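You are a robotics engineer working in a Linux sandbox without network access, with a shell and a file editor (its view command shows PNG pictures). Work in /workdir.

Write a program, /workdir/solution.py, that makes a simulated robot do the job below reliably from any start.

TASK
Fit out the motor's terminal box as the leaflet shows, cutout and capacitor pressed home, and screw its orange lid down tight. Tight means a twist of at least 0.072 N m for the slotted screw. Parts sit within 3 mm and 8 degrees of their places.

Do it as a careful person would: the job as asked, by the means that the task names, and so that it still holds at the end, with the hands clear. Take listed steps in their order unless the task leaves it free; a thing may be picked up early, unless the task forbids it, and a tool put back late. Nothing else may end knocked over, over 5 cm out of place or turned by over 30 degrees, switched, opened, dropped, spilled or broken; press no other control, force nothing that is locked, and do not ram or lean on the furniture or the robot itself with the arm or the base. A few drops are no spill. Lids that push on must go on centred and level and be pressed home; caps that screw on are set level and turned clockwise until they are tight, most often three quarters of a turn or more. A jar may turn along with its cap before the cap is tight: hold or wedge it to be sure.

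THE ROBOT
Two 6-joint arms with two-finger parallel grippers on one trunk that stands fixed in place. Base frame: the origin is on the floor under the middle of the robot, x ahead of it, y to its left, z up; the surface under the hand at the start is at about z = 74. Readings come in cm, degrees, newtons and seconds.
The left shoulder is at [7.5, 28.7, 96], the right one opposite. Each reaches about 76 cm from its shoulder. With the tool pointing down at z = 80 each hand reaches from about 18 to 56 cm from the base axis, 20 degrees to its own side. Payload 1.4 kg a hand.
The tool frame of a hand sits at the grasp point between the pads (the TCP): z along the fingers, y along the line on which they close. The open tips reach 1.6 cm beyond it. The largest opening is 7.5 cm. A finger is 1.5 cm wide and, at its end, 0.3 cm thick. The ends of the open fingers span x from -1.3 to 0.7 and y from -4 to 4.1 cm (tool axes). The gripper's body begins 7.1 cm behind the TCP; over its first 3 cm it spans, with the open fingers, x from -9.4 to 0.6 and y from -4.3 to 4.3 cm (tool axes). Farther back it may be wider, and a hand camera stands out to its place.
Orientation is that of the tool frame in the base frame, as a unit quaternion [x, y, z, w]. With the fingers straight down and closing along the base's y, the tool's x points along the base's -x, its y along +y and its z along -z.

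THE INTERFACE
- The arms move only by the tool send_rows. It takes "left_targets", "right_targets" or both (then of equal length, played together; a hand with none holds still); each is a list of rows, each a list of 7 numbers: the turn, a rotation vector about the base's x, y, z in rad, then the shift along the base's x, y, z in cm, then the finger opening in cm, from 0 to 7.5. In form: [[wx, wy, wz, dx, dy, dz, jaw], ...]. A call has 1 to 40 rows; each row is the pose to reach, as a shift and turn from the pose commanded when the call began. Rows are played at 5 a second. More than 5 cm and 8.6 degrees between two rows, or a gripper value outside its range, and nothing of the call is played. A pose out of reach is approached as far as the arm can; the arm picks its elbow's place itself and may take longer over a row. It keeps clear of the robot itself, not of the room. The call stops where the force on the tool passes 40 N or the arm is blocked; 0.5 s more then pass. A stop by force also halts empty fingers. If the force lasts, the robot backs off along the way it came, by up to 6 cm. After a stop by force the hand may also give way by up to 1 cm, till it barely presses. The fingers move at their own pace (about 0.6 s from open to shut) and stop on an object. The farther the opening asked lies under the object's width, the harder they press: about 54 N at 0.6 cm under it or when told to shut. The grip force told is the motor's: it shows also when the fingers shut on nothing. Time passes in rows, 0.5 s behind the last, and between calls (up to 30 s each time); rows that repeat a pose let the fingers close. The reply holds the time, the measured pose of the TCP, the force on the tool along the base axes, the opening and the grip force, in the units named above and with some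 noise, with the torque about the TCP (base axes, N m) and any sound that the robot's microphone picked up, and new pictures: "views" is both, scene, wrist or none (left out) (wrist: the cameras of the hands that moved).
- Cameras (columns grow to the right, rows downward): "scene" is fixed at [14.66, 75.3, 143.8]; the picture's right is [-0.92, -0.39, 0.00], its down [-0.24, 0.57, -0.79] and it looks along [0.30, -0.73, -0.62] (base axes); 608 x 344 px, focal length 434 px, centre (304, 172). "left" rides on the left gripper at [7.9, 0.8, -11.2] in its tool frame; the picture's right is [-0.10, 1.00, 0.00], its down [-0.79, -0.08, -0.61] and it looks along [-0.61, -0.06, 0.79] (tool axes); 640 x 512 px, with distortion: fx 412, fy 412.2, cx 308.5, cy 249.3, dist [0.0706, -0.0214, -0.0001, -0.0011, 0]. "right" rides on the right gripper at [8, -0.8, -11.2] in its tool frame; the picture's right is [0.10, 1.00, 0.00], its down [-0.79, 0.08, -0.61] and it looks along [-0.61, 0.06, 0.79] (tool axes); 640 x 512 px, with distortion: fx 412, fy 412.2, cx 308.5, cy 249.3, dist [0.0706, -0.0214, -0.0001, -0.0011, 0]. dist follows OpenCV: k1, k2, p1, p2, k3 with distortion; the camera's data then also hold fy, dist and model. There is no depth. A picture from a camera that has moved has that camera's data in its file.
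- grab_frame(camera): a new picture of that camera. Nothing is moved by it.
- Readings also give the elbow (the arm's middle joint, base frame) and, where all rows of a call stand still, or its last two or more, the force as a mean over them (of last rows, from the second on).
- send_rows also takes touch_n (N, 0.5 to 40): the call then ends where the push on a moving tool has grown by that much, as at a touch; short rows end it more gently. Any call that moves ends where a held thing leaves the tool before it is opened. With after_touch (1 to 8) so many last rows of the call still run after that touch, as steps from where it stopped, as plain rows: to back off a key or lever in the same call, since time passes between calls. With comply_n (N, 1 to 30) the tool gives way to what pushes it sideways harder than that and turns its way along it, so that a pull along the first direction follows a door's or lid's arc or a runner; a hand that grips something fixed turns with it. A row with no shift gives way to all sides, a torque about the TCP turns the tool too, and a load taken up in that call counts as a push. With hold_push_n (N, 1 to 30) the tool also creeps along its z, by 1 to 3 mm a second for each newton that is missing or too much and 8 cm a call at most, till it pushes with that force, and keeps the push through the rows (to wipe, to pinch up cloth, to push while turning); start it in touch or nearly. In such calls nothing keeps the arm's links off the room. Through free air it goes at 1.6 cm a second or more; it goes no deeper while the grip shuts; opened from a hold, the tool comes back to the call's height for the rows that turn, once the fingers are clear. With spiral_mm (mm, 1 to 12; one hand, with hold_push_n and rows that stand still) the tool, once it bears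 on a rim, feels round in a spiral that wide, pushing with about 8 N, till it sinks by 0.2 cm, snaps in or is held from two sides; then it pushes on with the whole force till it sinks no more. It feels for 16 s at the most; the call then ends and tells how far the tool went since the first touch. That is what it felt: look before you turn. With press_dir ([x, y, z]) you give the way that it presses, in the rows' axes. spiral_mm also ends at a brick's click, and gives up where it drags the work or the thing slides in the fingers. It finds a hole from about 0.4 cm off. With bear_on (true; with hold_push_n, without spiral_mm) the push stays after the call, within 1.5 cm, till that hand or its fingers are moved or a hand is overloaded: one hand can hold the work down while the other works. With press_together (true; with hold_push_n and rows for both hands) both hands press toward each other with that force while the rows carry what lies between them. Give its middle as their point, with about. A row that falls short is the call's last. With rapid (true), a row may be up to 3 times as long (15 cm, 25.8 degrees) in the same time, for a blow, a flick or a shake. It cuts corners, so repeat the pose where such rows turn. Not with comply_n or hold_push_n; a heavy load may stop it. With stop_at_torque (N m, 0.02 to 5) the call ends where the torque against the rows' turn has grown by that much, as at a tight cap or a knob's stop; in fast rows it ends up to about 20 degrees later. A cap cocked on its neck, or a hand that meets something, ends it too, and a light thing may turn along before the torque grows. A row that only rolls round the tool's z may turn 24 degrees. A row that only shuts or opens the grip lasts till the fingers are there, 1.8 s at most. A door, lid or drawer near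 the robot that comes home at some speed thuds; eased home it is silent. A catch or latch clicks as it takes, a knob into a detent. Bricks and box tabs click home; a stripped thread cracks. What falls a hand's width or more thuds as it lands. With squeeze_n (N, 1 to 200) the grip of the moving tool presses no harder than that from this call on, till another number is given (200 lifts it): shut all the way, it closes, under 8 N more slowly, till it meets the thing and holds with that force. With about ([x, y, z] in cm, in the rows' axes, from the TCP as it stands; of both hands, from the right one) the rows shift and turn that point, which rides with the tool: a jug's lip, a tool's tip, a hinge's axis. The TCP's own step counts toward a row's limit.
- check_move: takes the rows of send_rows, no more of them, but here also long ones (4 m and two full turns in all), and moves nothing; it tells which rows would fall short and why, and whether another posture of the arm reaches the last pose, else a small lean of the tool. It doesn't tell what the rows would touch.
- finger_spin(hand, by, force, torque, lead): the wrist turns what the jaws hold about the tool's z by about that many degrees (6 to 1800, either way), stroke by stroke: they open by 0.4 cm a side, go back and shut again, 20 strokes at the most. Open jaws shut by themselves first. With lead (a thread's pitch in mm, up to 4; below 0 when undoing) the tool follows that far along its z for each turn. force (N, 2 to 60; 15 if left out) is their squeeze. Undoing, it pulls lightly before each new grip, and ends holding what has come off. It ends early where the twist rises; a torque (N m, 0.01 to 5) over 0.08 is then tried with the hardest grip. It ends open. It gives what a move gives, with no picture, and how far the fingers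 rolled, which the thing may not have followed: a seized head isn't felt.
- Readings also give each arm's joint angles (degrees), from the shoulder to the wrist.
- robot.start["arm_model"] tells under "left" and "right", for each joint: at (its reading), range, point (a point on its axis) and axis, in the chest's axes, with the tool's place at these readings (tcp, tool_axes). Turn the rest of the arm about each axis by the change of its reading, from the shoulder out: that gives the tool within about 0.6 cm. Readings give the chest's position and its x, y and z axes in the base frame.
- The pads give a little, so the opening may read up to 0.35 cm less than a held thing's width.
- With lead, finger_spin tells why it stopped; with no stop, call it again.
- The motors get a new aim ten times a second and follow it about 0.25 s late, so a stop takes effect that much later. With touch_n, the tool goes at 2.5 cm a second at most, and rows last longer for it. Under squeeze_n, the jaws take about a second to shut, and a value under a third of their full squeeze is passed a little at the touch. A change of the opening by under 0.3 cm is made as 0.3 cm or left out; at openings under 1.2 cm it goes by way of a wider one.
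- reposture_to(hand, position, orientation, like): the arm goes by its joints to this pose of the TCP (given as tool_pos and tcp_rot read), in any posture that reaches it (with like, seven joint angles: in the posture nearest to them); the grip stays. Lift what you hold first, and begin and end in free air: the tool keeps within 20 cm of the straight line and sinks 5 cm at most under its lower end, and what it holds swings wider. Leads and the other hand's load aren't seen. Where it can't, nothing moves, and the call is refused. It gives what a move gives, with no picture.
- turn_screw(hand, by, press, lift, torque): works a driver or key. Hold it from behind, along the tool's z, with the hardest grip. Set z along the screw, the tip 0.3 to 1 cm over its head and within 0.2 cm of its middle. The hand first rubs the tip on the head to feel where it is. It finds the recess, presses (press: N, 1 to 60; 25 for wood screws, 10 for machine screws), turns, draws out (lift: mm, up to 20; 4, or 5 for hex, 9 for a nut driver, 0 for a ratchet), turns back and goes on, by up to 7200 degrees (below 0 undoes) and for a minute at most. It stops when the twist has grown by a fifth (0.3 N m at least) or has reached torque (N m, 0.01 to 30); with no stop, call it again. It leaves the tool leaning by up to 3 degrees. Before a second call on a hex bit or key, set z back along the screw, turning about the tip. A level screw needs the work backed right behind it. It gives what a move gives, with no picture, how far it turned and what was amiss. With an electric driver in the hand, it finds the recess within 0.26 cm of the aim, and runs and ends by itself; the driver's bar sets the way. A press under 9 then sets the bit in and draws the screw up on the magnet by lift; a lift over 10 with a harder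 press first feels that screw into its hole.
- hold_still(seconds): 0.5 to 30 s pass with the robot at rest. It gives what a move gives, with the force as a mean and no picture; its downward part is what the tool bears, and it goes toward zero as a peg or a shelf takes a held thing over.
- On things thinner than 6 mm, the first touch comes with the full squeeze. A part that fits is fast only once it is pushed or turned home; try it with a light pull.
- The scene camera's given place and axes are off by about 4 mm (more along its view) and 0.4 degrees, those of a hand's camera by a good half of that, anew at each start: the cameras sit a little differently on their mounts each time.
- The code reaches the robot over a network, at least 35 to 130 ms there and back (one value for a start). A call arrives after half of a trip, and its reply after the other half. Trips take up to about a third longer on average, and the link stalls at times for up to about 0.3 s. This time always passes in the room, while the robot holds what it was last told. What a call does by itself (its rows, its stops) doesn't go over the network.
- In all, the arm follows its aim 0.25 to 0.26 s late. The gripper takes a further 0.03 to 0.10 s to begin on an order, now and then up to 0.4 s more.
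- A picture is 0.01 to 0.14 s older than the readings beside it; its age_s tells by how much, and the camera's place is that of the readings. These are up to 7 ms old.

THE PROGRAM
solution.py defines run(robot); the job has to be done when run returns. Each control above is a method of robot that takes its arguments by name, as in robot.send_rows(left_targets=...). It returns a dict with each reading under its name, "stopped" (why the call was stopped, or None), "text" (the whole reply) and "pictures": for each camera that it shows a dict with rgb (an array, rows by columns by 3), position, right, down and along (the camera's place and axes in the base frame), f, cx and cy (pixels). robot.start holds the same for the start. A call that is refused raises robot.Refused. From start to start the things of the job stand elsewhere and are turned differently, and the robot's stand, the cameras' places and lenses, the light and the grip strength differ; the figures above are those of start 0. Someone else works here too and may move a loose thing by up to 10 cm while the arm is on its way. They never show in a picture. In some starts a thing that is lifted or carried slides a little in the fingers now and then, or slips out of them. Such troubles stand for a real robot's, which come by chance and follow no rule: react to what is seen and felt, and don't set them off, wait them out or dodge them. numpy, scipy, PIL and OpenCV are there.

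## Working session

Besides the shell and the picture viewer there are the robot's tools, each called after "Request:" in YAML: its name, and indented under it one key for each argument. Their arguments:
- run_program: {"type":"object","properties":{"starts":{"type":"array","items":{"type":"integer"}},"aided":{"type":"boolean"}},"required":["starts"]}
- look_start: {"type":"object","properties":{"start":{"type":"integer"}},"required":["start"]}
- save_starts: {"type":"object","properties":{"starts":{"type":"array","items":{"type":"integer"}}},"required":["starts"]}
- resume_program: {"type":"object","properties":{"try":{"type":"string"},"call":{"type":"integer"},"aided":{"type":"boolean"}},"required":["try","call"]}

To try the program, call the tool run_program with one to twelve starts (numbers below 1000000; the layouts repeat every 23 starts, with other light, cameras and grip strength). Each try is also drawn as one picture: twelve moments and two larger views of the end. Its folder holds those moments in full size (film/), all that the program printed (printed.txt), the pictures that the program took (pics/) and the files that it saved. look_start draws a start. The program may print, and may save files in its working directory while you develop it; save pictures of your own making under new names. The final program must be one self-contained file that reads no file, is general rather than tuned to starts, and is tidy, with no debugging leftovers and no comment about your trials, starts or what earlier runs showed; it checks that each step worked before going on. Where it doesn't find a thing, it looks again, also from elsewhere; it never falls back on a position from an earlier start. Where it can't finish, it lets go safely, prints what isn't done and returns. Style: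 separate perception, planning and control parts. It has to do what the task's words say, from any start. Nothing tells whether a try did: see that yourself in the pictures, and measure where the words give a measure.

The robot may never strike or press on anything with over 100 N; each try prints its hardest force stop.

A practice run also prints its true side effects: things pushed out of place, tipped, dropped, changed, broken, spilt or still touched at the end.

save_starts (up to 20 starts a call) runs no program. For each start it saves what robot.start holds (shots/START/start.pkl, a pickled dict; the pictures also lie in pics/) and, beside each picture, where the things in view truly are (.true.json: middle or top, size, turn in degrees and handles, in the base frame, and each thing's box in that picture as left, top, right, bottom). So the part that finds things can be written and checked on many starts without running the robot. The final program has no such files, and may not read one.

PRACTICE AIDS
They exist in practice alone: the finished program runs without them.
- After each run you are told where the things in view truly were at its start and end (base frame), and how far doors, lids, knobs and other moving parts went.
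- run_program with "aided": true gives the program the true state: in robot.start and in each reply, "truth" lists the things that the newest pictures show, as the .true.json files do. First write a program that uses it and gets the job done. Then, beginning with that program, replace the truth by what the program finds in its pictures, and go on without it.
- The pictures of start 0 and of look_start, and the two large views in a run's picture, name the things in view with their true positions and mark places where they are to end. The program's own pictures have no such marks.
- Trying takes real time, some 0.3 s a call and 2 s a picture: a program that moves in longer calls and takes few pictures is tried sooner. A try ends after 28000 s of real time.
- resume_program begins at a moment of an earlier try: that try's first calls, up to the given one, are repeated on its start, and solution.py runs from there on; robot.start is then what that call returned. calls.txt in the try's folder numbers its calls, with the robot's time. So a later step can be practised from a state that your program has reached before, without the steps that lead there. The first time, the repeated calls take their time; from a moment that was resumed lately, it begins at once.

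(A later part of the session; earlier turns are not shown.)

```bash
cd /workdir && cat src/70_fitting.py
```

```text
class Load:
    """A part in a hand: its grip is its pose in the tool's frame."""

    def __init__(self, hand, part, grip, width):
        self.hand, self.part, self.grip, self.width = hand, part, grip, width

    def felt(self):
        return -0.36 < self.hand.opening - self.width < 0.25

    def like(self, grip):
        return angle_between(self.grip, grip) < 5 and np.linalg.norm((self.grip - grip)[:3, 3]) < 0.3

    def easiest(self, stations, space, nearer=0.0):
        """The station at which the part is best let go as it is held now, with the fingers allowed nearer to things."""
        eased = [Station(s.pose, s.spare, s.rise, s.touch - nearer, s.delicate) for s in stations]
        return easiest_stop(eased, space, self.grip, self.width)

    def check(self, view, screens=(), least=2.0):
        """Makes sure that the part is still held; returns whether it has moved by more than least pixels."""
        fit = fit_held(view, self.part, self.grip, screens)
        if not self.felt() or fit.share < 0.45:
            raise Trouble(f"the {self.part.name} is not in the fingers as it should be")
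        before = view.tool @ self.grip
        ends = np.array([self.part.low, self.part.high])
        moved = np.abs(view.project(ends, fit.pose) - view.project(ends, before)).max() > least
        if moved:
            self.grip = inverse(view.tool) @ fit.pose
        return moved


class Site:
    """The box, or the lid once it is on, as one arm's camera last saw it, with the parts that are in it."""

    def __init__(self, cell, hand):
        self.cell, self.hand, self.pose = cell, hand, cell.box
        self.shape = LID.shape if any(part is LID for part, _ in cell.placed) else BOX
        self.parts = [(part.shape, seat) for part, seat in cell.placed if self.shape is BOX or part is SCREW]

    def screens(self):
        return [(shape, self.pose @ seat) for shape, seat in self.parts + [(self.shape, np.eye(4))]]

    def sight(self, held=()):
        """Takes a picture and fits the site's pose to it; held lists shapes and their grips."""
        return self.fit_to(self.hand.look(), held)

    def fit_to(self, view, held=(), wide=False):
        screens = self.screens()[:-1] + [(shape, view.tool @ grip) for shape, grip in held]
        known, tilt = self.pose, 0.7
        if self.shape is not BOX:
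            known, tilt = frame(rz(heading(known[:3, 0])), known[:3, 3]), 0.5
            self.shape = closed_box(self.cell.lid_slip, *walls_in_view(view, known))
        self.fit = track_box(view, self.shape, known, belief((tilt, tilt, 0.7), 0.5), screens, wide)
        if self.fit.share < 0.45 or self.fit.count < 25:
            self.cell.astray = True
            raise Trouble("the box does not look as expected")
        self.pose = self.fit.pose
        if self.fit.share > 0.8 and self.fit.count > 90:
            self.cell.follow_box(self.pose)
        return view


class Approach:
    """A held part on its way to a seat. Offsets are those of its lowest point, in the site's axes."""

    flicker, spread = 2.0, 1.0

    def __init__(self, load, site, station, space, rng):
        self.load, self.hand, self.site, self.station, self.space, self.rng = load, load.hand, site, station, space, rng
        self.seating, self.doubt, self.first_grip = SEATINGS[load.part], None, load.grip
        self.seat = shift(z=-self.seating.release) @ inverse(site.pose) @ station.pose

    def tool(self, offset):
        return self.site.pose @ shift(*offset) @ self.seat @ inverse(self.load.grip)

    def offset(self):
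        foot = [self.load.part.low * Z]
        return (apply(inverse(self.site.pose) @ self.hand.pose @ self.load.grip, foot) - apply(self.seat, foot))[0]

    def sight(self):
        view = self.site.sight([(self.load.part.shape, self.load.grip)])
        if self.load.check(view, self.site.screens(), self.flicker if self.doubt else 2.0) or self.doubt is None:
            sight = unit((view.tool @ self.load.grip - view.pose)[:3, 3]) @ self.site.pose[:3, :3]
            self.doubt = Doubt(sight, self.spread, self.rng)
            if not (self.load.like(self.first_grip) or self.load.easiest([self.station], self.space, 0.3)):
                raise Trouble(f"the {self.load.part.name} has slid too far in the fingers")

    def first_aim(self):
        return np.zeros(3)

    def is_inside(self, aim):
        return (self.offset() - aim)[2] < self.seating.inside

    def work_in(self, command, height):
        """Pushes straight down on a part that is only part of the way in, and rocks it a little."""
        if height < self.seating.inside:
            return
        for newtons in (3, 6):
            here = self.offset()
            for sway in (0.25 * X, -0.25 * X, 0.25 * Y, -0.25 * Y, 0 * Z):
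                self.hand.bear(self.tool(here + sway - 0.3 * Z), (self.site.pose @ self.seat)[:3, 3], newtons, 1)
            if self.offset()[2] < self.seating.inside - 0.25:
                break
        self.sight()

    def find_way_in(self, tries=30):
        """Touches down lightly till the part sinks past the height at which a miss is stopped, correcting the
        command each time by a share of the miss that the camera saw. Returns the command for the seat."""
        seating, entry, doubt = self.seating, max(self.seating.ledges), None
        self.hand.reach(self.tool((0, 0, entry + 0.7)), 0.3)
        self.sight()
        for count in range(tries):
            if doubt is not self.doubt:
                aim = self.first_aim()
                doubt, command, since = self.doubt, self.tool(aim), count
            command[2, 3] = self.tool(aim)[2, 3]
            self.hand.dip(command, *((entry + 0.7, seating.trial) if count > since else (entry + 1, entry + 0.5)))
            self.sight()
            if (self.offset() - aim)[2] < entry - 0.2 and np.linalg.norm(self.offset()[:2]) < 0.5:
                self.work_in(command, (self.offset() - aim)[2])
            last, miss, inside = aim, self.offset() - aim, self.is_inside(aim)
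            aside = np.linalg.norm(miss[:2])
            if inside and aside < 0.5 and abs(miss[1]) < seating.slack * (1 + count / 10):
                return command
            if not inside and count > since and doubt is self.doubt:
                if aside < 0.7:
                    self.doubt.stopped_at(self.offset(), seating.ledges)
                aim, miss = self.doubt.aim(self.rng), miss * min(1.0, 0.5 / aside)
            command[:3, 3] += self.site.pose[:3, :3] @ (aim - last - max(0.4, 1 / (1 + 0.4 * (count - since))) * miss)
            since += count == since < 3 and aside > 1.0
        raise Trouble(f"the {self.load.part.name} does not go in")

    def lower(self, command):
        """Lowers the part that has found its way in, and pushes on it."""
        if self.seating.push:
            heights = np.arange(self.seating.trial, -0.1, -0.3)
            self.hand.follow([self.hand.arm.solve(shift(z=z) @ command) for z in (*heights, -0.1)])
        for newtons in np.arange(3, self.seating.push + 1, 3):
            if not self.hand.snapped:
                self.hand.bear(shift(z=-0.1) @ command, (self.site.pose @ self.seat)[:3, 3], newtons)
        self.hand.ease()

    def go_in(self):
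        self.sight()
        self.lower(self.find_way_in())


class HeldTooDeep(Trouble):
    """A screw does not stand out far enough from the fingertips."""


class Threading(Approach):
    """A screw on its way through the lid into the box. The pictures don't tell its height well, so that is felt,
    and it is let go only when it stands in the thread."""

    flicker, spread, groundings, leeway = 4.0, 1.7, 0, 0.0

    def first_aim(self):
        """Touches the lid beside the hole; anew if the screw may have slid into that."""
        beside = 0.4 * np.sign(self.seat[:3, 3]) * (1, 1, 0)
        command = self.tool(beside)
        self.hand.dip(command, SHANK_LENGTH + 1, SHANK_LENGTH + 0.5)
        self.sight()
        for _ in range(3):
            command[:2, 3] -= self.site.pose[:2, :2] @ (self.offset() - beside)[:2]
            self.hand.dip(command, SHANK_LENGTH + 0.7, self.seating.trial - 0.1)
            self.sight()
            self.doubt.stopped_at(self.offset(), self.seating.ledges)
            if np.linalg.norm(self.offset()[:2]) > 0.33:
                break
        return self.doubt.aim(self.rng)

    def chances(self):
        """How likely it is that the screw is past the box's rim, and that it is down in the thread."""
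        levels = min(self.seating.ledges) - 0.08, SCREW_STANDS + 0.14 + self.leeway
        return [self.doubt.chance_below(self.offset()[2], level) for level in levels]

    def is_inside(self, aim):
        """Whether the screw is surely past the box's rim, or likely so with the fingertips down on the lid. It
        has to reach the thread, too: a screw that is let go above that may jump out."""
        past, down = self.chances()
        grounded = lowest_point(inverse(self.site.pose) @ self.hand.pose, self.hand.opening) < LID_PLATE + 0.1
        inside = past > (0.4 if grounded else 0.9)
        self.groundings += grounded and not inside
        if self.groundings > 2 or inside and down < 0.4:
            raise HeldTooDeep("the fingertips meet the lid before the screw is in")
        return inside

    def work_in(self, command, height):
        """Lowers the screw, and commands it farther down where the joints' friction holds the arm back."""
        for beyond in (0.0, 0.35, 0.7):
            self.hand.follow([self.hand.arm.solve(shift(z=z - beyond) @ command) for z in (0.35, 0.2, 0.0, 0.0)])
            self.sight()
            past, down = self.chances()
            if past < 0.3 or down > 0.8:
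                break


class Covering(Approach):
    """The lid on its way onto the box. It hides the box, which is therefore sighted from beside it."""

    def lookouts(self):
        """Offsets at which the box is in sight: on both sides of it where the arm can get there."""
        offsets = np.array([(x, 0, self.seating.above) for x in (-5.5, 5.5, -4, 4)])
        tools = np.array([self.tool(offset) for offset in offsets])
        cost = sum(self.space.work_cost(shift(z=z) @ tools, self.load.width) for z in (0, 1))
        if not np.isfinite(cost).any():
            raise Trouble("the box cannot be seen past the lid")
        return offsets[np.isfinite(cost)][:2]

    def aim_from(self, lookouts):
        poses = []
        for offset in lookouts:
            self.hand.reach(self.tool(offset + Z))
            self.hand.dip(self.tool(offset), 1, 0)
            self.sight()
            poses.append(self.site.pose)
        self.site.pose = poses[0] @ from_twist(twist(inverse(poses[0]) @ poses[-1]) / 2)
        self.hand.reach(self.tool(self.seating.above * Z))

    def hover(self):
        """The command that brings the lid right over the box, as it lies in the fingers after that."""
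        for _ in range(4):
            command = self.hand.land(self.tool(0 * Z), 1.7, 0.9)
            if not self.load.check(self.hand.look()):
                return command
        raise Trouble("the lid keeps sliding in the fingers")

    def set_on(self, command):
        """Lowers the lid till its lips are between the walls, and a little to one side if they land on these.
        Returns whether that worked."""
        asides, aim = itertools.cycle((0.1, -0.1, 0.2, -0.2, 0.0)), 0.0
        for count in range(11):
            self.hand.dip(command, 1.5, self.seating.trial)
            x, y, z = self.offset()
            inside = z < self.seating.inside + 0.006 * count
            if inside and abs(y) < self.seating.slack * (1 + count / 3):
                return True
            if not inside and count % 2 and self.load.check(self.hand.look(), least=4.0):
                break
            aim, gain = x if inside else next(asides) if abs(x - aim) < 0.06 else aim, max(0.7 - 0.1 * count, 0.4)
            command = shift(*self.site.pose[:3, :3] @ (0.7 * (aim - x), -gain * y, 0)) @ command
        self.hand.reach(shift(z=self.seating.above) @ self.hand.pose, 0.3)
        return False

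    def go_in(self):
        for _ in range(3):
            self.load.check(self.hand.look())
            self.aim_from(self.lookouts())
            if self.set_on(self.hover()):
                return
        raise Trouble("the lid does not go onto the box")


class Driver:
    """Turns one screw home with the fingertips, stroke by stroke."""

    def __init__(self, site, tools):
        self.site, self.hand, self.tools = site, site.hand, tools
        self.commands, self.sure, self.press = None, 0, STROKE_PRESS

    def miss(self):
        """How far the fingertips are from where a stroke begins."""
        return (apply(self.hand.pose, [TIP_Z * Z]) - apply(self.site.pose @ self.tools[0], [TIP_Z * Z]))[0]

    def take_hold(self):
        """Comes down around the head and shuts the fingers on it; the camera checks the first landings."""
        hand = self.hand
        for count in range(8):
            hand.dip(self.commands[0], STROKE_LIFT, -self.press)
            if self.sure < 2 or np.linalg.norm(self.miss()[:2]) > 0.15:
                self.site.sight()
                miss = self.miss()
                self.commands[:, :2, 3] -= (0.8 if count == self.sure == 0 else 0.5) * miss[:2]
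                self.commands[:, 2, 3] = (self.site.pose @ self.tools)[:, 2, 3]
                self.sure = self.sure + 1 if np.linalg.norm(miss[:2]) < 0.12 else 0
                if np.linalg.norm(miss[:2]) > 0.2:
                    continue
                if miss[2] > 0.25 and self.press < 0.6:
                    self.press += 0.1
            hand.set_jaw(0)
            if 0.6 < hand.opening < 1.1:
                return
            self.sure = 0
            self.let_go(0)
        raise Trouble("a screw's head cannot be gripped")

    def let_go(self, step):
        """Opens the fingers at a step of the stroke. Shut ones rise first, lest they wedge between head and hood."""
        if self.hand.opening < 0.6:
            self.hand.follow([self.hand.arm.solve(shift(z=STROKE_LIFT) @ self.commands[step])] * 3)
        self.hand.set_jaw(STROKE_OPENING)

    def stroke(self):
        """One turn and the way back; returns the degrees turned and whether the twist ended the turn."""
        hand, tight = self.hand, False
        self.take_hold()
        postures = hand.arm.solve(shift(z=-self.press) @ self.commands)
        try:
            hand.follow([*postures[1:], postures[-1]], stop_at_torque=TIGHT_TORQUE)
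        except Stopped as stop:
            tight, self.sure = "torque" in str(stop), min(self.sure, 1)
        reached = int(np.argmin(np.linalg.norm(postures - hand.posture, axis=1)))
        turned, held = 5.0 * reached, hand.opening > 0.6
        self.let_go(reached)
        hand.follow(hand.arm.solve(shift(z=STROKE_LIFT) @ self.commands[[reached, *range(reached, -1, -1)]]))
        return turned * held, tight and held and turned < 45

    def tighten(self, degrees):
        """Strokes till the twist has stopped two of them in a row; False if these degrees don't lead to that."""
        self.site.sight()
        self.commands, stops = self.site.pose @ self.tools, 0
        while degrees > 0 and stops < 2:
            turned, tight = self.stroke()
            degrees, stops = degrees - max(turned, 30), stops + 1 if tight else 0
        return stops == 2


class Fitter(Workcell):
    """Takes the parts from the bench and puts them into their places."""

    def __init__(self, robot):
        super().__init__(robot)
        self.aimed, self.raked = None, []
        self.depths, self.manner, self.balks = collections.defaultdict(float), None, 0

    def grip_deeper(self, by):
        """Changes how far the fingertips go past a screw's head when they come as they did last time."""
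        self.depths[self.manner] = np.clip(self.depths[self.manner] + by, -0.3, 0.3)

    def touch_down(self, hand, thing, move):
        """Sets the open fingertips on the bench, which tells how far away that is, and then around a thing: the
        nearer to their lowest corner, the less they have to keep clear of the place that it goes to. If they land
        on something beside it, they are opened less."""
        lean = (thing.pose @ move.tool)[2, 0]
        self.manner = hand.name, lean > 0
        depth = 0.17 * (lean > 0) + (-0.05 if move.final else 0.19) + self.depths[self.manner]
        grasp = move.tool @ shift(x=2 * lean * depth)
        command, bench = thing.pose @ grasp, np.inf
        beyond = np.clip(2 * hand.arm.softness(command) - 0.3, 0.5, 1.2)
        for count in range(7):
            hand.dip(command, 1.5, -beyond - 0.2 * (count == 0))
            level = lowest_point(hand.pose, hand.opening)
            hovering, bench = level > bench + 0.12, min(level, bench + 0.12)
            thing.pose = pose = find_at_fingertips(hand.look(), thing, bench)
            miss = (pose @ grasp - hand.pose)[:2, 3]
            if level > PERCHED and hand.jaw > move.width + 1.0:
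                hand.set_jaw(hand.jaw - 0.35)
            elif hovering and beyond < 1.4:
                beyond += 0.3
            elif np.hypot(*miss @ rz(heading(hand.pose[:3, 1]))[:2, :2] * (0.45, 1)) < 0.1 + 0.025 * count:
                return
            command = frame((pose @ grasp)[:3, :3], (*(command[:2, 3] + miss / (1 + 0.3 * count)), (pose @ grasp)[2, 3]))
        raise Trouble(f"the fingers do not get around the {thing.part.name}")

    def pick(self, thing, move):
        hand, part = self.hands[move.hand], thing.part
        self.travel(hand, hand.arm.solve(shift(z=BENCH_RISE) @ thing.pose @ move.tool), move.opening)
        pose = find_again(mask_out(hand.look(), self.touching(thing)), thing)
        if pose is None:
            if thing.on_box():
                self.lose(thing)
            raise Trouble(f"the {part.name} is no longer where it was")
        thing.pose = pose
        hand.misses.append(pose @ move.tool)
        if part is SCREW:
            self.touch_down(hand, thing, move)
        else:
            hand.settle(shift(z=0.8) @ pose @ move.tool, (0.1, 0.1, 0.3), 3)
            hand.reach(pose @ move.tool, 0.3)
        self.load = self.pinch_askew(hand, thing, move) if move.askew else self.grip_squarely(hand, thing, move)
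        by_an_edge = part is SCREW and hand.opening < 0.735 and self.depths[self.manner] < 0.2
        if by_an_edge or not self.load.felt():
            if part is SCREW:
                self.grip_deeper(0.12)
            self.let_go(BENCH_RISE, BENCH_SPARE)
            raise Trouble(f"the fingers did not close on the {part.name} as they should")
        hand.misses.pop()
        self.loose = [t for t in self.loose if t is not thing and (t.part is not part or part is SCREW)]
        hand.reach(shift(z=BENCH_RISE) @ hand.pose)
        hand.rest()
        if not move.askew:
            self.load.check(hand.look(), least=0.0)

    def grip_squarely(self, hand, thing, move):
        grip = move.grip.copy()
        grip[[0, 2], 3] = (inverse(hand.pose) @ thing.pose)[[0, 2], 3]
        hand.set_jaw(0)
        return Load(hand, thing.part, grip, move.width)

    def pinch_askew(self, hand, thing, move):
        """Shuts the jaws while the tool sinks, so that the lower finger stays down."""
        posture = hand.arm.solve(shift(z=-move.sink - 0.3 * (thing.part is not LID)) @ hand.pose)
        hand.jaw = (hand.jaw + move.width) / 2
        hand.send([hand.command + posture - hand.posture], 0.2)
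        hand.set_jaw(0)
        return Load(hand, thing.part, move.grip, max(hand.opening, 0.7))

    def rake(self, thing, move):
        """Sets the fingertips down behind a part, or on its far edge, and draws it along the bench."""
        hand = self.hands[move.hand]
        self.travel(hand, hand.arm.solve(shift(z=RAKE_RISE) @ thing.pose @ move.tool), move.opening)
        seen = find_again(hand.look(), thing)
        start = (thing.pose if seen is None else frame(thing.pose[:3, :3], seen[:3, 3])) @ move.tool
        hand.settle(shift(z=0.7) @ start, (0.1, 0.1, 0.3), 3)
        hand.reach(shift(z=-0.5) @ start, 0.3)
        self.raked.append((thing.pose[:3, 3], unit(move.stroke)))
        thing.pose = shift(*move.stroke - 0.7 * unit(move.stroke)) @ thing.pose
        hand.reach(shift(*move.stroke - 0.5 * Z) @ start, 0.15)
        hand.reach(shift(*move.stroke + RAKE_RISE * Z) @ start, 0.3)
        hand.rest()

    def let_go(self, rise, spare):
        hand, width = self.load.hand, max(self.load.width, self.load.hand.opening)
        hand.set_jaw(width + spare)
        self.load = None
        hand.reach(shift(z=rise) @ hand.pose, 0.3)
        hand.rest()

    def free_stop(self):
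        """The station on the bench at which the held part is set down most easily."""
        load, space = self.load, self.space(self.load.hand)
        stops = bench_stops(load.part, {0} | set().union(*load.part.detours), space, self.clutter, self.box)
        tight = [Station(stop.pose, 0.5, stop.rise, -0.3) for stop in stops]
        for options in (stops, tight, [any_way_up(stop, load.part, load.grip, load.width) for stop in stops]):
            stop = load.easiest(options, space)
            if stop:
                return stop
        raise Missing(f"there is no room to set the {load.part.name} down")

    def put_down(self, station=None):
        """Sets the held part down on the bench: at this station if the part lies well in the fingers for that."""
        load, hand = self.load, self.load.hand
        for _ in range(3):
            station, grip = station or self.free_stop(), load.grip
            self.travel(hand, hand.arm.solve(shift(z=station.rise) @ station.pose @ inverse(grip)))
            if hand.opening < EMPTY:
                raise Trouble(f"the {load.part.name} has slipped out of the fingers")
            load.width = load.width if load.felt() else hand.opening
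            with contextlib.suppress(Trouble):
                load.check(hand.look())
            if load.like(grip) or load.easiest([station], self.space(hand), 0.4):
                break
            station = None
        else:
            raise Trouble(f"the {load.part.name} keeps sliding in the fingers")
        hand.reach(shift(z=-0.7) @ station.pose @ inverse(load.grip), 0.15)
        hand.ease()
        rest = int(np.argmax([rest[2, :3] @ station.pose[2, :3] for rest in load.part.rests]))
        self.loose.append(Thing(load.part, rest, hand.pose @ load.grip))
        self.aimed = None
        self.let_go(station.rise, station.spare)

    def insert(self, station):
        """Sets the held part into its seat and lets go. The site and the seat that it aims at are kept."""
        hand, kind = self.load.hand, {LID: Covering, SCREW: Threading}.get(self.load.part, Approach)
        approach = kind(self.load, Site(self, hand), station, self.space(hand), self.rng)
        self.travel(hand, hand.arm.solve(approach.tool(approach.seating.above * Z)))
        self.aimed = approach.site, approach.seat
        for either in self.hands.values():
            either.snapped = False
        try:
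            approach.leeway = 0.05 * self.balks
            approach.go_in()
        except HeldTooDeep:
            self.grip_deeper(-0.12)
            self.balks += 1
            raise
        self.balks = 0
        self.let_go(station.rise, station.spare)

    def poise(self, place, newtons, opening, yaws):
        """Brings the fingertips over a place in the box's frame. Returns the hand, the tool's pose with them at
        the place, and where that is."""
        plan = plan_press([self.space(hand) for hand in self.usable], self.box @ shift(*place), newtons, opening, yaws)
        if plan is None:
            raise Missing("the fingertips cannot get to it")
        hand, tool = self.hands[plan[0]], inverse(self.box) @ plan[1]
        site = Site(self, hand)
        self.travel(hand, hand.arm.solve(shift(z=3) @ self.box @ tool), opening)
        site.sight()
        hand.settle(shift(z=0.9) @ site.pose @ tool, (0.08, 0.08, 0.2), 3)
        return hand, site.pose @ tool, apply(site.pose, [place])[0]

    def centre_capacitor(self, seat):
        """Slides the capacitor along its clips by shutting the fingers lightly on its two ends."""
        hand, tool, _ = self.poise(seat[:3, 3] + 0.7 * Z, 0, FULL_OPENING, (0, 180))
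        hand.settle(tool, (0.15, 0.06, 0.15), 3)
        hand.set_jaw(2 * CAPACITOR.high[1] - 0.2, 5)
        hand.set_jaw(FULL_OPENING)
        hand.reach(shift(z=3) @ tool, 0.3)

    def press_home(self, part, seat):
        """Presses on a part's top with the fingertips, harder and harder till it is heard to snap."""
        opening, sunk = (1.4, 0.25) if part is CAPACITOR else (0.0, 0.0)
        yaws = [yaw for yaw in range(0, 360, 10) if not opening or abs(wrap(yaw - 90, 180)) <= 30]
        hand, tool, top = self.poise(seat[:3, 3] + (part.high - sunk) * Z, HARDEST_PRESS, opening, yaws)
        hand.reach(shift(z=-0.25) @ tool, 0.15)
        with contextlib.suppress(Stopped):
            hand.press(shift(z=-0.25) @ tool, top)
        hand.follow([hand.arm.solve(tool)], 0.5)
        hand.reach(shift(z=3) @ tool, 0.3)

    def goals(self, part, seats):
        """The stations at which a part is let go over these seats."""
        seating, (spare, touch) = SEATINGS[part], {LID: (1.2, 0.1), SCREW: (0.7, 0.0)}.get(part, (0.5, 0.1))
        rise = seating.above - seating.release
        return [Station(self.box @ shift(z=seating.release) @ seat, spare, rise, touch, part is SCREW) for seat in seats]

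    def plan(self, thing, goals):
        """The first move that brings a loose part towards one of the goals, or None."""
        part, spaces = thing.part, [self.space(hand, thing) for hand in self.usable]
        if part is SCREW and thing.rest:
            return plan_topple(thing, spaces, self.clutter, self.rng)
        stops = functools.partial(bench_stops, part, part.detours[thing.rest], spaces[0], self.clutter, self.box)
        moves = plan_moves(part, on_bench(part, thing.pose), goals, stops, spaces)
        move = moves[0] if moves else plan_fetch(thing, stops(), spaces, self.rng)
        drifts = [way for place, way in self.raked if np.linalg.norm(place - thing.pose[:3, 3]) < 6][-1:]
        return move if move and not move.doubtful() else plan_rake(thing, spaces, self.clutter, self.rng, drifts) or move

    def next_move(self, thing, goals):
        """Plans a move. Where there is no sure one, more looks clear the map, and then its margins are cut."""
        views, move = [], None
        for count, self.clutter.slack in enumerate((0.0, 0.0, 0.7, 1.5)):
            if count:
                views.append(self.look_at(thing.pose[:3, 3], 25, views))
                self.study(views[-1:])
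            move = self.plan(thing, goals) or move
            if move and not move.doubtful():
                break
        if move is None:
            raise Missing(f"the {thing.part.name} lies where it cannot be gripped")
        return move

    def target(self, move, goals):
        """The station that a move can end at, given how the part truly lies in the fingers; or None."""
        if self.load.like(move.grip):
            return move.target
        stations, nearer = (goals, 0.12) if move.final else ([move.target], 0.4)
        return self.load.easiest(stations, self.space(self.load.hand), nearer)

    def recover(self):
        """After trouble: lifts the hand clear and, if it still holds a part, sets that down on the bench."""
        for hand in self.out:
            with contextlib.suppress(Stopped):
                if not self.load and hand.jaw < hand.opening - 0.3:
                    hand.set_jaw(hand.opening + 0.8)
                if hand.opening < hand.jaw - 0.5 and hand.opening < 1.5:
                    hand.set_jaw(0)
                hand.lead = np.zeros(6)
                hand.reach(shift(z=np.clip(RIM_Z + 5 - hand.pose[2, 3], 0, 3)) @ hand.pose, 0.3)
                hand.rest()
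        if self.load and self.load.hand.opening >= EMPTY:
            self.put_down()
        elif self.load:
            self.lost.append(self.load.hand.pose[:3, 3])
            self.load = None
        views = []
        while self.astray and len(views) < 3:
            views.append(self.look_at(self.box[:3, 3], 26, views, steepest=35))
            with contextlib.suppress(Trouble):
                Site(self, self.hands[views[-1].hand]).fit_to(views[-1], wide=True)
```

```bash
cd /workdir && cat src/80_steps.py
```

```text
class Job(Fitter):
    """The leaflet's steps, each tried till it is seen to have worked."""

    def __init__(self, robot):
        super().__init__(robot)
        self.holes = [frame(pos=hole + LID_PLATE * Z) for hole in HOLES]

    def persist(self, step, tries=10):
        """Does a step, and starts it over after any trouble that may be mended."""
        for attempt in range(tries):
            try:
                if attempt:
                    self.recover()
                return step()
            except Trouble as trouble:
                if isinstance(trouble, Missing) or attempt == tries - 1:
                    raise
                print(f"Trying again: {trouble}.")
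            finally:
                if self.clutter:
                    self.clutter.slack = 0.0

    def look_over(self):
        self.persist(self.survey, 3)
        self.map_bench(list(PARTS) + [SCREW] * (len(self.holes) - 1))

    def bring(self, part, seats):
        """Fetches a part, if need be by way of other places on the bench, and sets it into one of the seats."""
        goals = self.goals(part, seats)
        for _ in range(6):
            thing = self.locate(part)
            move = self.next_move(thing, goals)
            if move.stroke is not None:
                self.rake(thing, move)
                continue
            self.pick(thing, move)
            station = self.target(move, goals)
            if station and move.final:
                self.insert(station)
                return
            self.put_down(station)
        raise Trouble(f"the {part.name} does not get any nearer to its place")

    def sightings_of(self, place, distance, count=3, near=None, **wishes):
        """Pictures of a place in the box's frame from several sides, each with the site fitted to it. If a hand
        is near a site and looks down on the place, its picture comes first."""
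        views = []
        if near and unit((near.hand.pose @ near.hand.mount)[:3, 3] - apply(self.box, [place])[0])[2] > 0.6:
            with contextlib.suppress(Trouble):
                yield near.sight(), near
        for _ in range(count):
            views.append(self.look_at(apply(self.box, [place])[0], distance, views, **wishes))
            site = Site(self, self.hands[views[-1].hand])
            with contextlib.suppress(Trouble):
                yield site.fit_to(views[-1]), site

    def seated(self, part, site, seat):
        """How far a part is from its seat, or None if it isn't there. Pictures that show it near its seat have to
        outnumber those that show it well away."""
        votes, tolerance = 0, {CAPACITOR: (0.3, 0.8, 0.45), SCREW: (0.45, 0.45, 0.6)}.get(part, (0.3, 0.3, 0.45))
        for view, site in self.sightings_of(seat[:3, 3], 18, 4, site):
            pose = find_seated(view, part, site.pose @ seat, site.screens())
            if pose is not None:
                offset = (inverse(site.pose) @ pose - seat)[:3, 3]
                miss = np.linalg.norm(offset / tolerance)
                votes += int(miss < 1) - int(miss > 1.5)
                if votes > 0:
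                    return offset
        return None

    def install(self, part, seats):
        """Sets a part into one of the seats, unless it has dropped into one in a try that went wrong. Returns
        the seat and how far the part is from it."""
        for fresh in (False, True):
            if fresh:
                self.bring(part, seats)
            if self.aimed:
                site, seat = self.aimed[0], self.aimed[1] @ shift(z=SCREW_STANDS * (part is SCREW))
                offset = self.seated(part, site if fresh else None, seat)
                self.aimed = None
                if offset is not None:
                    self.placed.append((part, seat))
                    return seat, offset
        self.lost.append(self.box[:3, 3])
        raise Trouble(f"the {part.name} is not in its place")

    def fit(self, part):
        seat, offset = self.persist(functools.partial(self.install, part, part.seats))
        off_centre = itertools.chain([abs(offset[1]) > 0.15], itertools.repeat(True))

        def home():
            return not SEATINGS[part].snaps or any(hand.snapped for hand in self.hands.values())

        def press():
            if not home() and part is CAPACITOR and next(off_centre):
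                self.centre_capacitor(seat)
            if not home():
                self.press_home(part, seat)
            if not home():
                raise Trouble(f"the {part.name} has not snapped home")

        self.persist(press, 4)

    def lid_offset(self):
        """The lid's pose in the box's frame, seen from the side; None if no picture shows it on the box."""
        views = []
        for _ in range(4):
            views.append(self.look_at(self.box[:3, 3] - Z, 22, views, self.box[:3, 0], 72, apply(self.box, WALLS.points)))
            offset = lid_on_box(views[-1], self.box)
            if offset is not None:
                return offset
        return None

    def cover(self):
        """Puts the lid on, and lifts and sets it again till its holes are over the box's."""
        aim = np.eye(4)
        for count in range(6):
            self.bring(LID, [aim @ seat for seat in LID.seats])
            self.aimed = None
            self.placed.append((LID, np.eye(4)))
            offset = self.lid_offset()
            if offset is not None and abs(offset[1, 3]) < LID_PLAY + 0.02 * count and offset[2, 3] < LID_LIP / 2:
                self.lid_slip = offset[1, 3]
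                self.holes = [shift(y=-self.lid_slip) @ hole for hole in self.holes]
                return
            self.placed.pop()
            self.loose.append(Thing(LID, 0, self.box))
            self.loose[-1].pose = self.box @ (np.eye(4) if offset is None else offset)
            aim = aim if offset is None or abs(offset[1, 3]) > 0.25 else shift(y=-0.7 * offset[1, 3]) @ aim
        raise Trouble("the lid does not sit squarely on the box")

    def screw_in(self, hole):
        """The entry of the screw that stands in a hole, among the placed parts; or None."""
        return next((p for p in self.placed if p[0] is SCREW and np.allclose(hole[:2, 3], p[1][:2, 3])), None)

    def start_screw(self, holes):
        """Stands a screw in whichever of these holes is free and easiest."""
        seats = [hole @ turn for hole in holes if not self.screw_in(hole) for turn in SCREW.seats]
        self.persist(functools.partial(self.install, SCREW, seats), 12)

    def screw_height(self, hole):
        """How high a screw's head stands over the lid, seen from the side; None if no picture shows it."""
        for view, site in self.sightings_of(hole[:3, 3], 15, along=self.box[:3, 1], steepest=65):
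            height = head_height(view, site.pose @ hole, site.screens())
            if height is not None:
                return height
        return None

    def tighten(self, hole):
        screw = self.screw_in(hole)
        others = self.placed = [entry for entry in self.placed if entry is not screw]
        try:
            plan = plan_strokes([self.space(hand) for hand in self.usable], (self.box @ hole)[:3, 3])
            if plan is None:
                raise Missing("the screw cannot be reached for turning")
            hand = self.hands[plan[0]]
            self.travel(hand, hand.arm.solve(shift(z=STROKE_LIFT + 1) @ plan[1][0]), STROKE_OPENING)
            tight = Driver(Site(self, hand), inverse(self.box) @ plan[1]).tighten(1.4 * SCREW_TURN)
            hand.reach(shift(z=1.5) @ hand.pose)
            height = self.screw_height(hole)
        finally:
            self.placed = others + [screw]
        if not tight or height is None or height > SCREW_SEATED + 0.15:
            raise Trouble("a screw is not yet tight on the lid")
        self.placed = others + [(SCREW, hole @ shift(z=SCREW_SEATED))]

    def screw_down(self, hole):
        """Tightens the screw in a hole. If that fails and it turns out not to be there, it is set anew."""
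        for last in (False, False, True):
            if not self.screw_in(hole):
                self.start_screw([hole])
            try:
                return self.persist(functools.partial(self.tighten, hole), 2)
            except Trouble as trouble:
                if last or isinstance(trouble, Missing):
                    raise
            self.recover()
            screw = self.screw_in(hole)
            self.placed = [entry for entry in self.placed if entry is not screw]
            if self.seated(SCREW, None, screw[1]) is None:
                self.lost.append((self.box @ hole)[:3, 3])
            else:
                self.placed.append(screw)

    def steps(self):
        """Each step's name, the step, and whether the later ones depend on it."""
        yield "look over the bench", self.look_over, True
        for part in FITTINGS:
            yield f"fit the {part.name}", functools.partial(self.fit, part), True
        yield "put the lid on", functools.partial(self.persist, self.cover), True
        for number in range(len(self.holes)):
            yield f"set screw {number + 1}", functools.partial(self.start_screw, self.holes), False
        for number in (0, 3, 1, 2):
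            yield f"tighten the screw in hole {number + 1}", functools.partial(self.screw_down, self.holes[number]), False

    def withdraw(self):
        """Sets down what a hand still holds and takes both arms away from the work."""
        for step in (self.recover, *(functools.partial(self.park, hand) for hand in self.hands.values())):
            try:
                self.persist(step, 3)
            except Exception as trouble:
                print(f"While withdrawing: {trouble}.")


def run(robot):
    job, undone, blocked = Job(robot), [], False
    for name, step, needed in job.steps():
        try:
            if not blocked:
                step()
                continue
        except Exception as trouble:
            print(f"Could not {name}: {trouble}.")
            job.withdraw()
            blocked = needed or job.load is not None
        undone.append(name)
    job.withdraw()
    print("Not done: " + "; ".join(undone) + "." if undone else "The box is fitted out and its lid is screwed down.")
```

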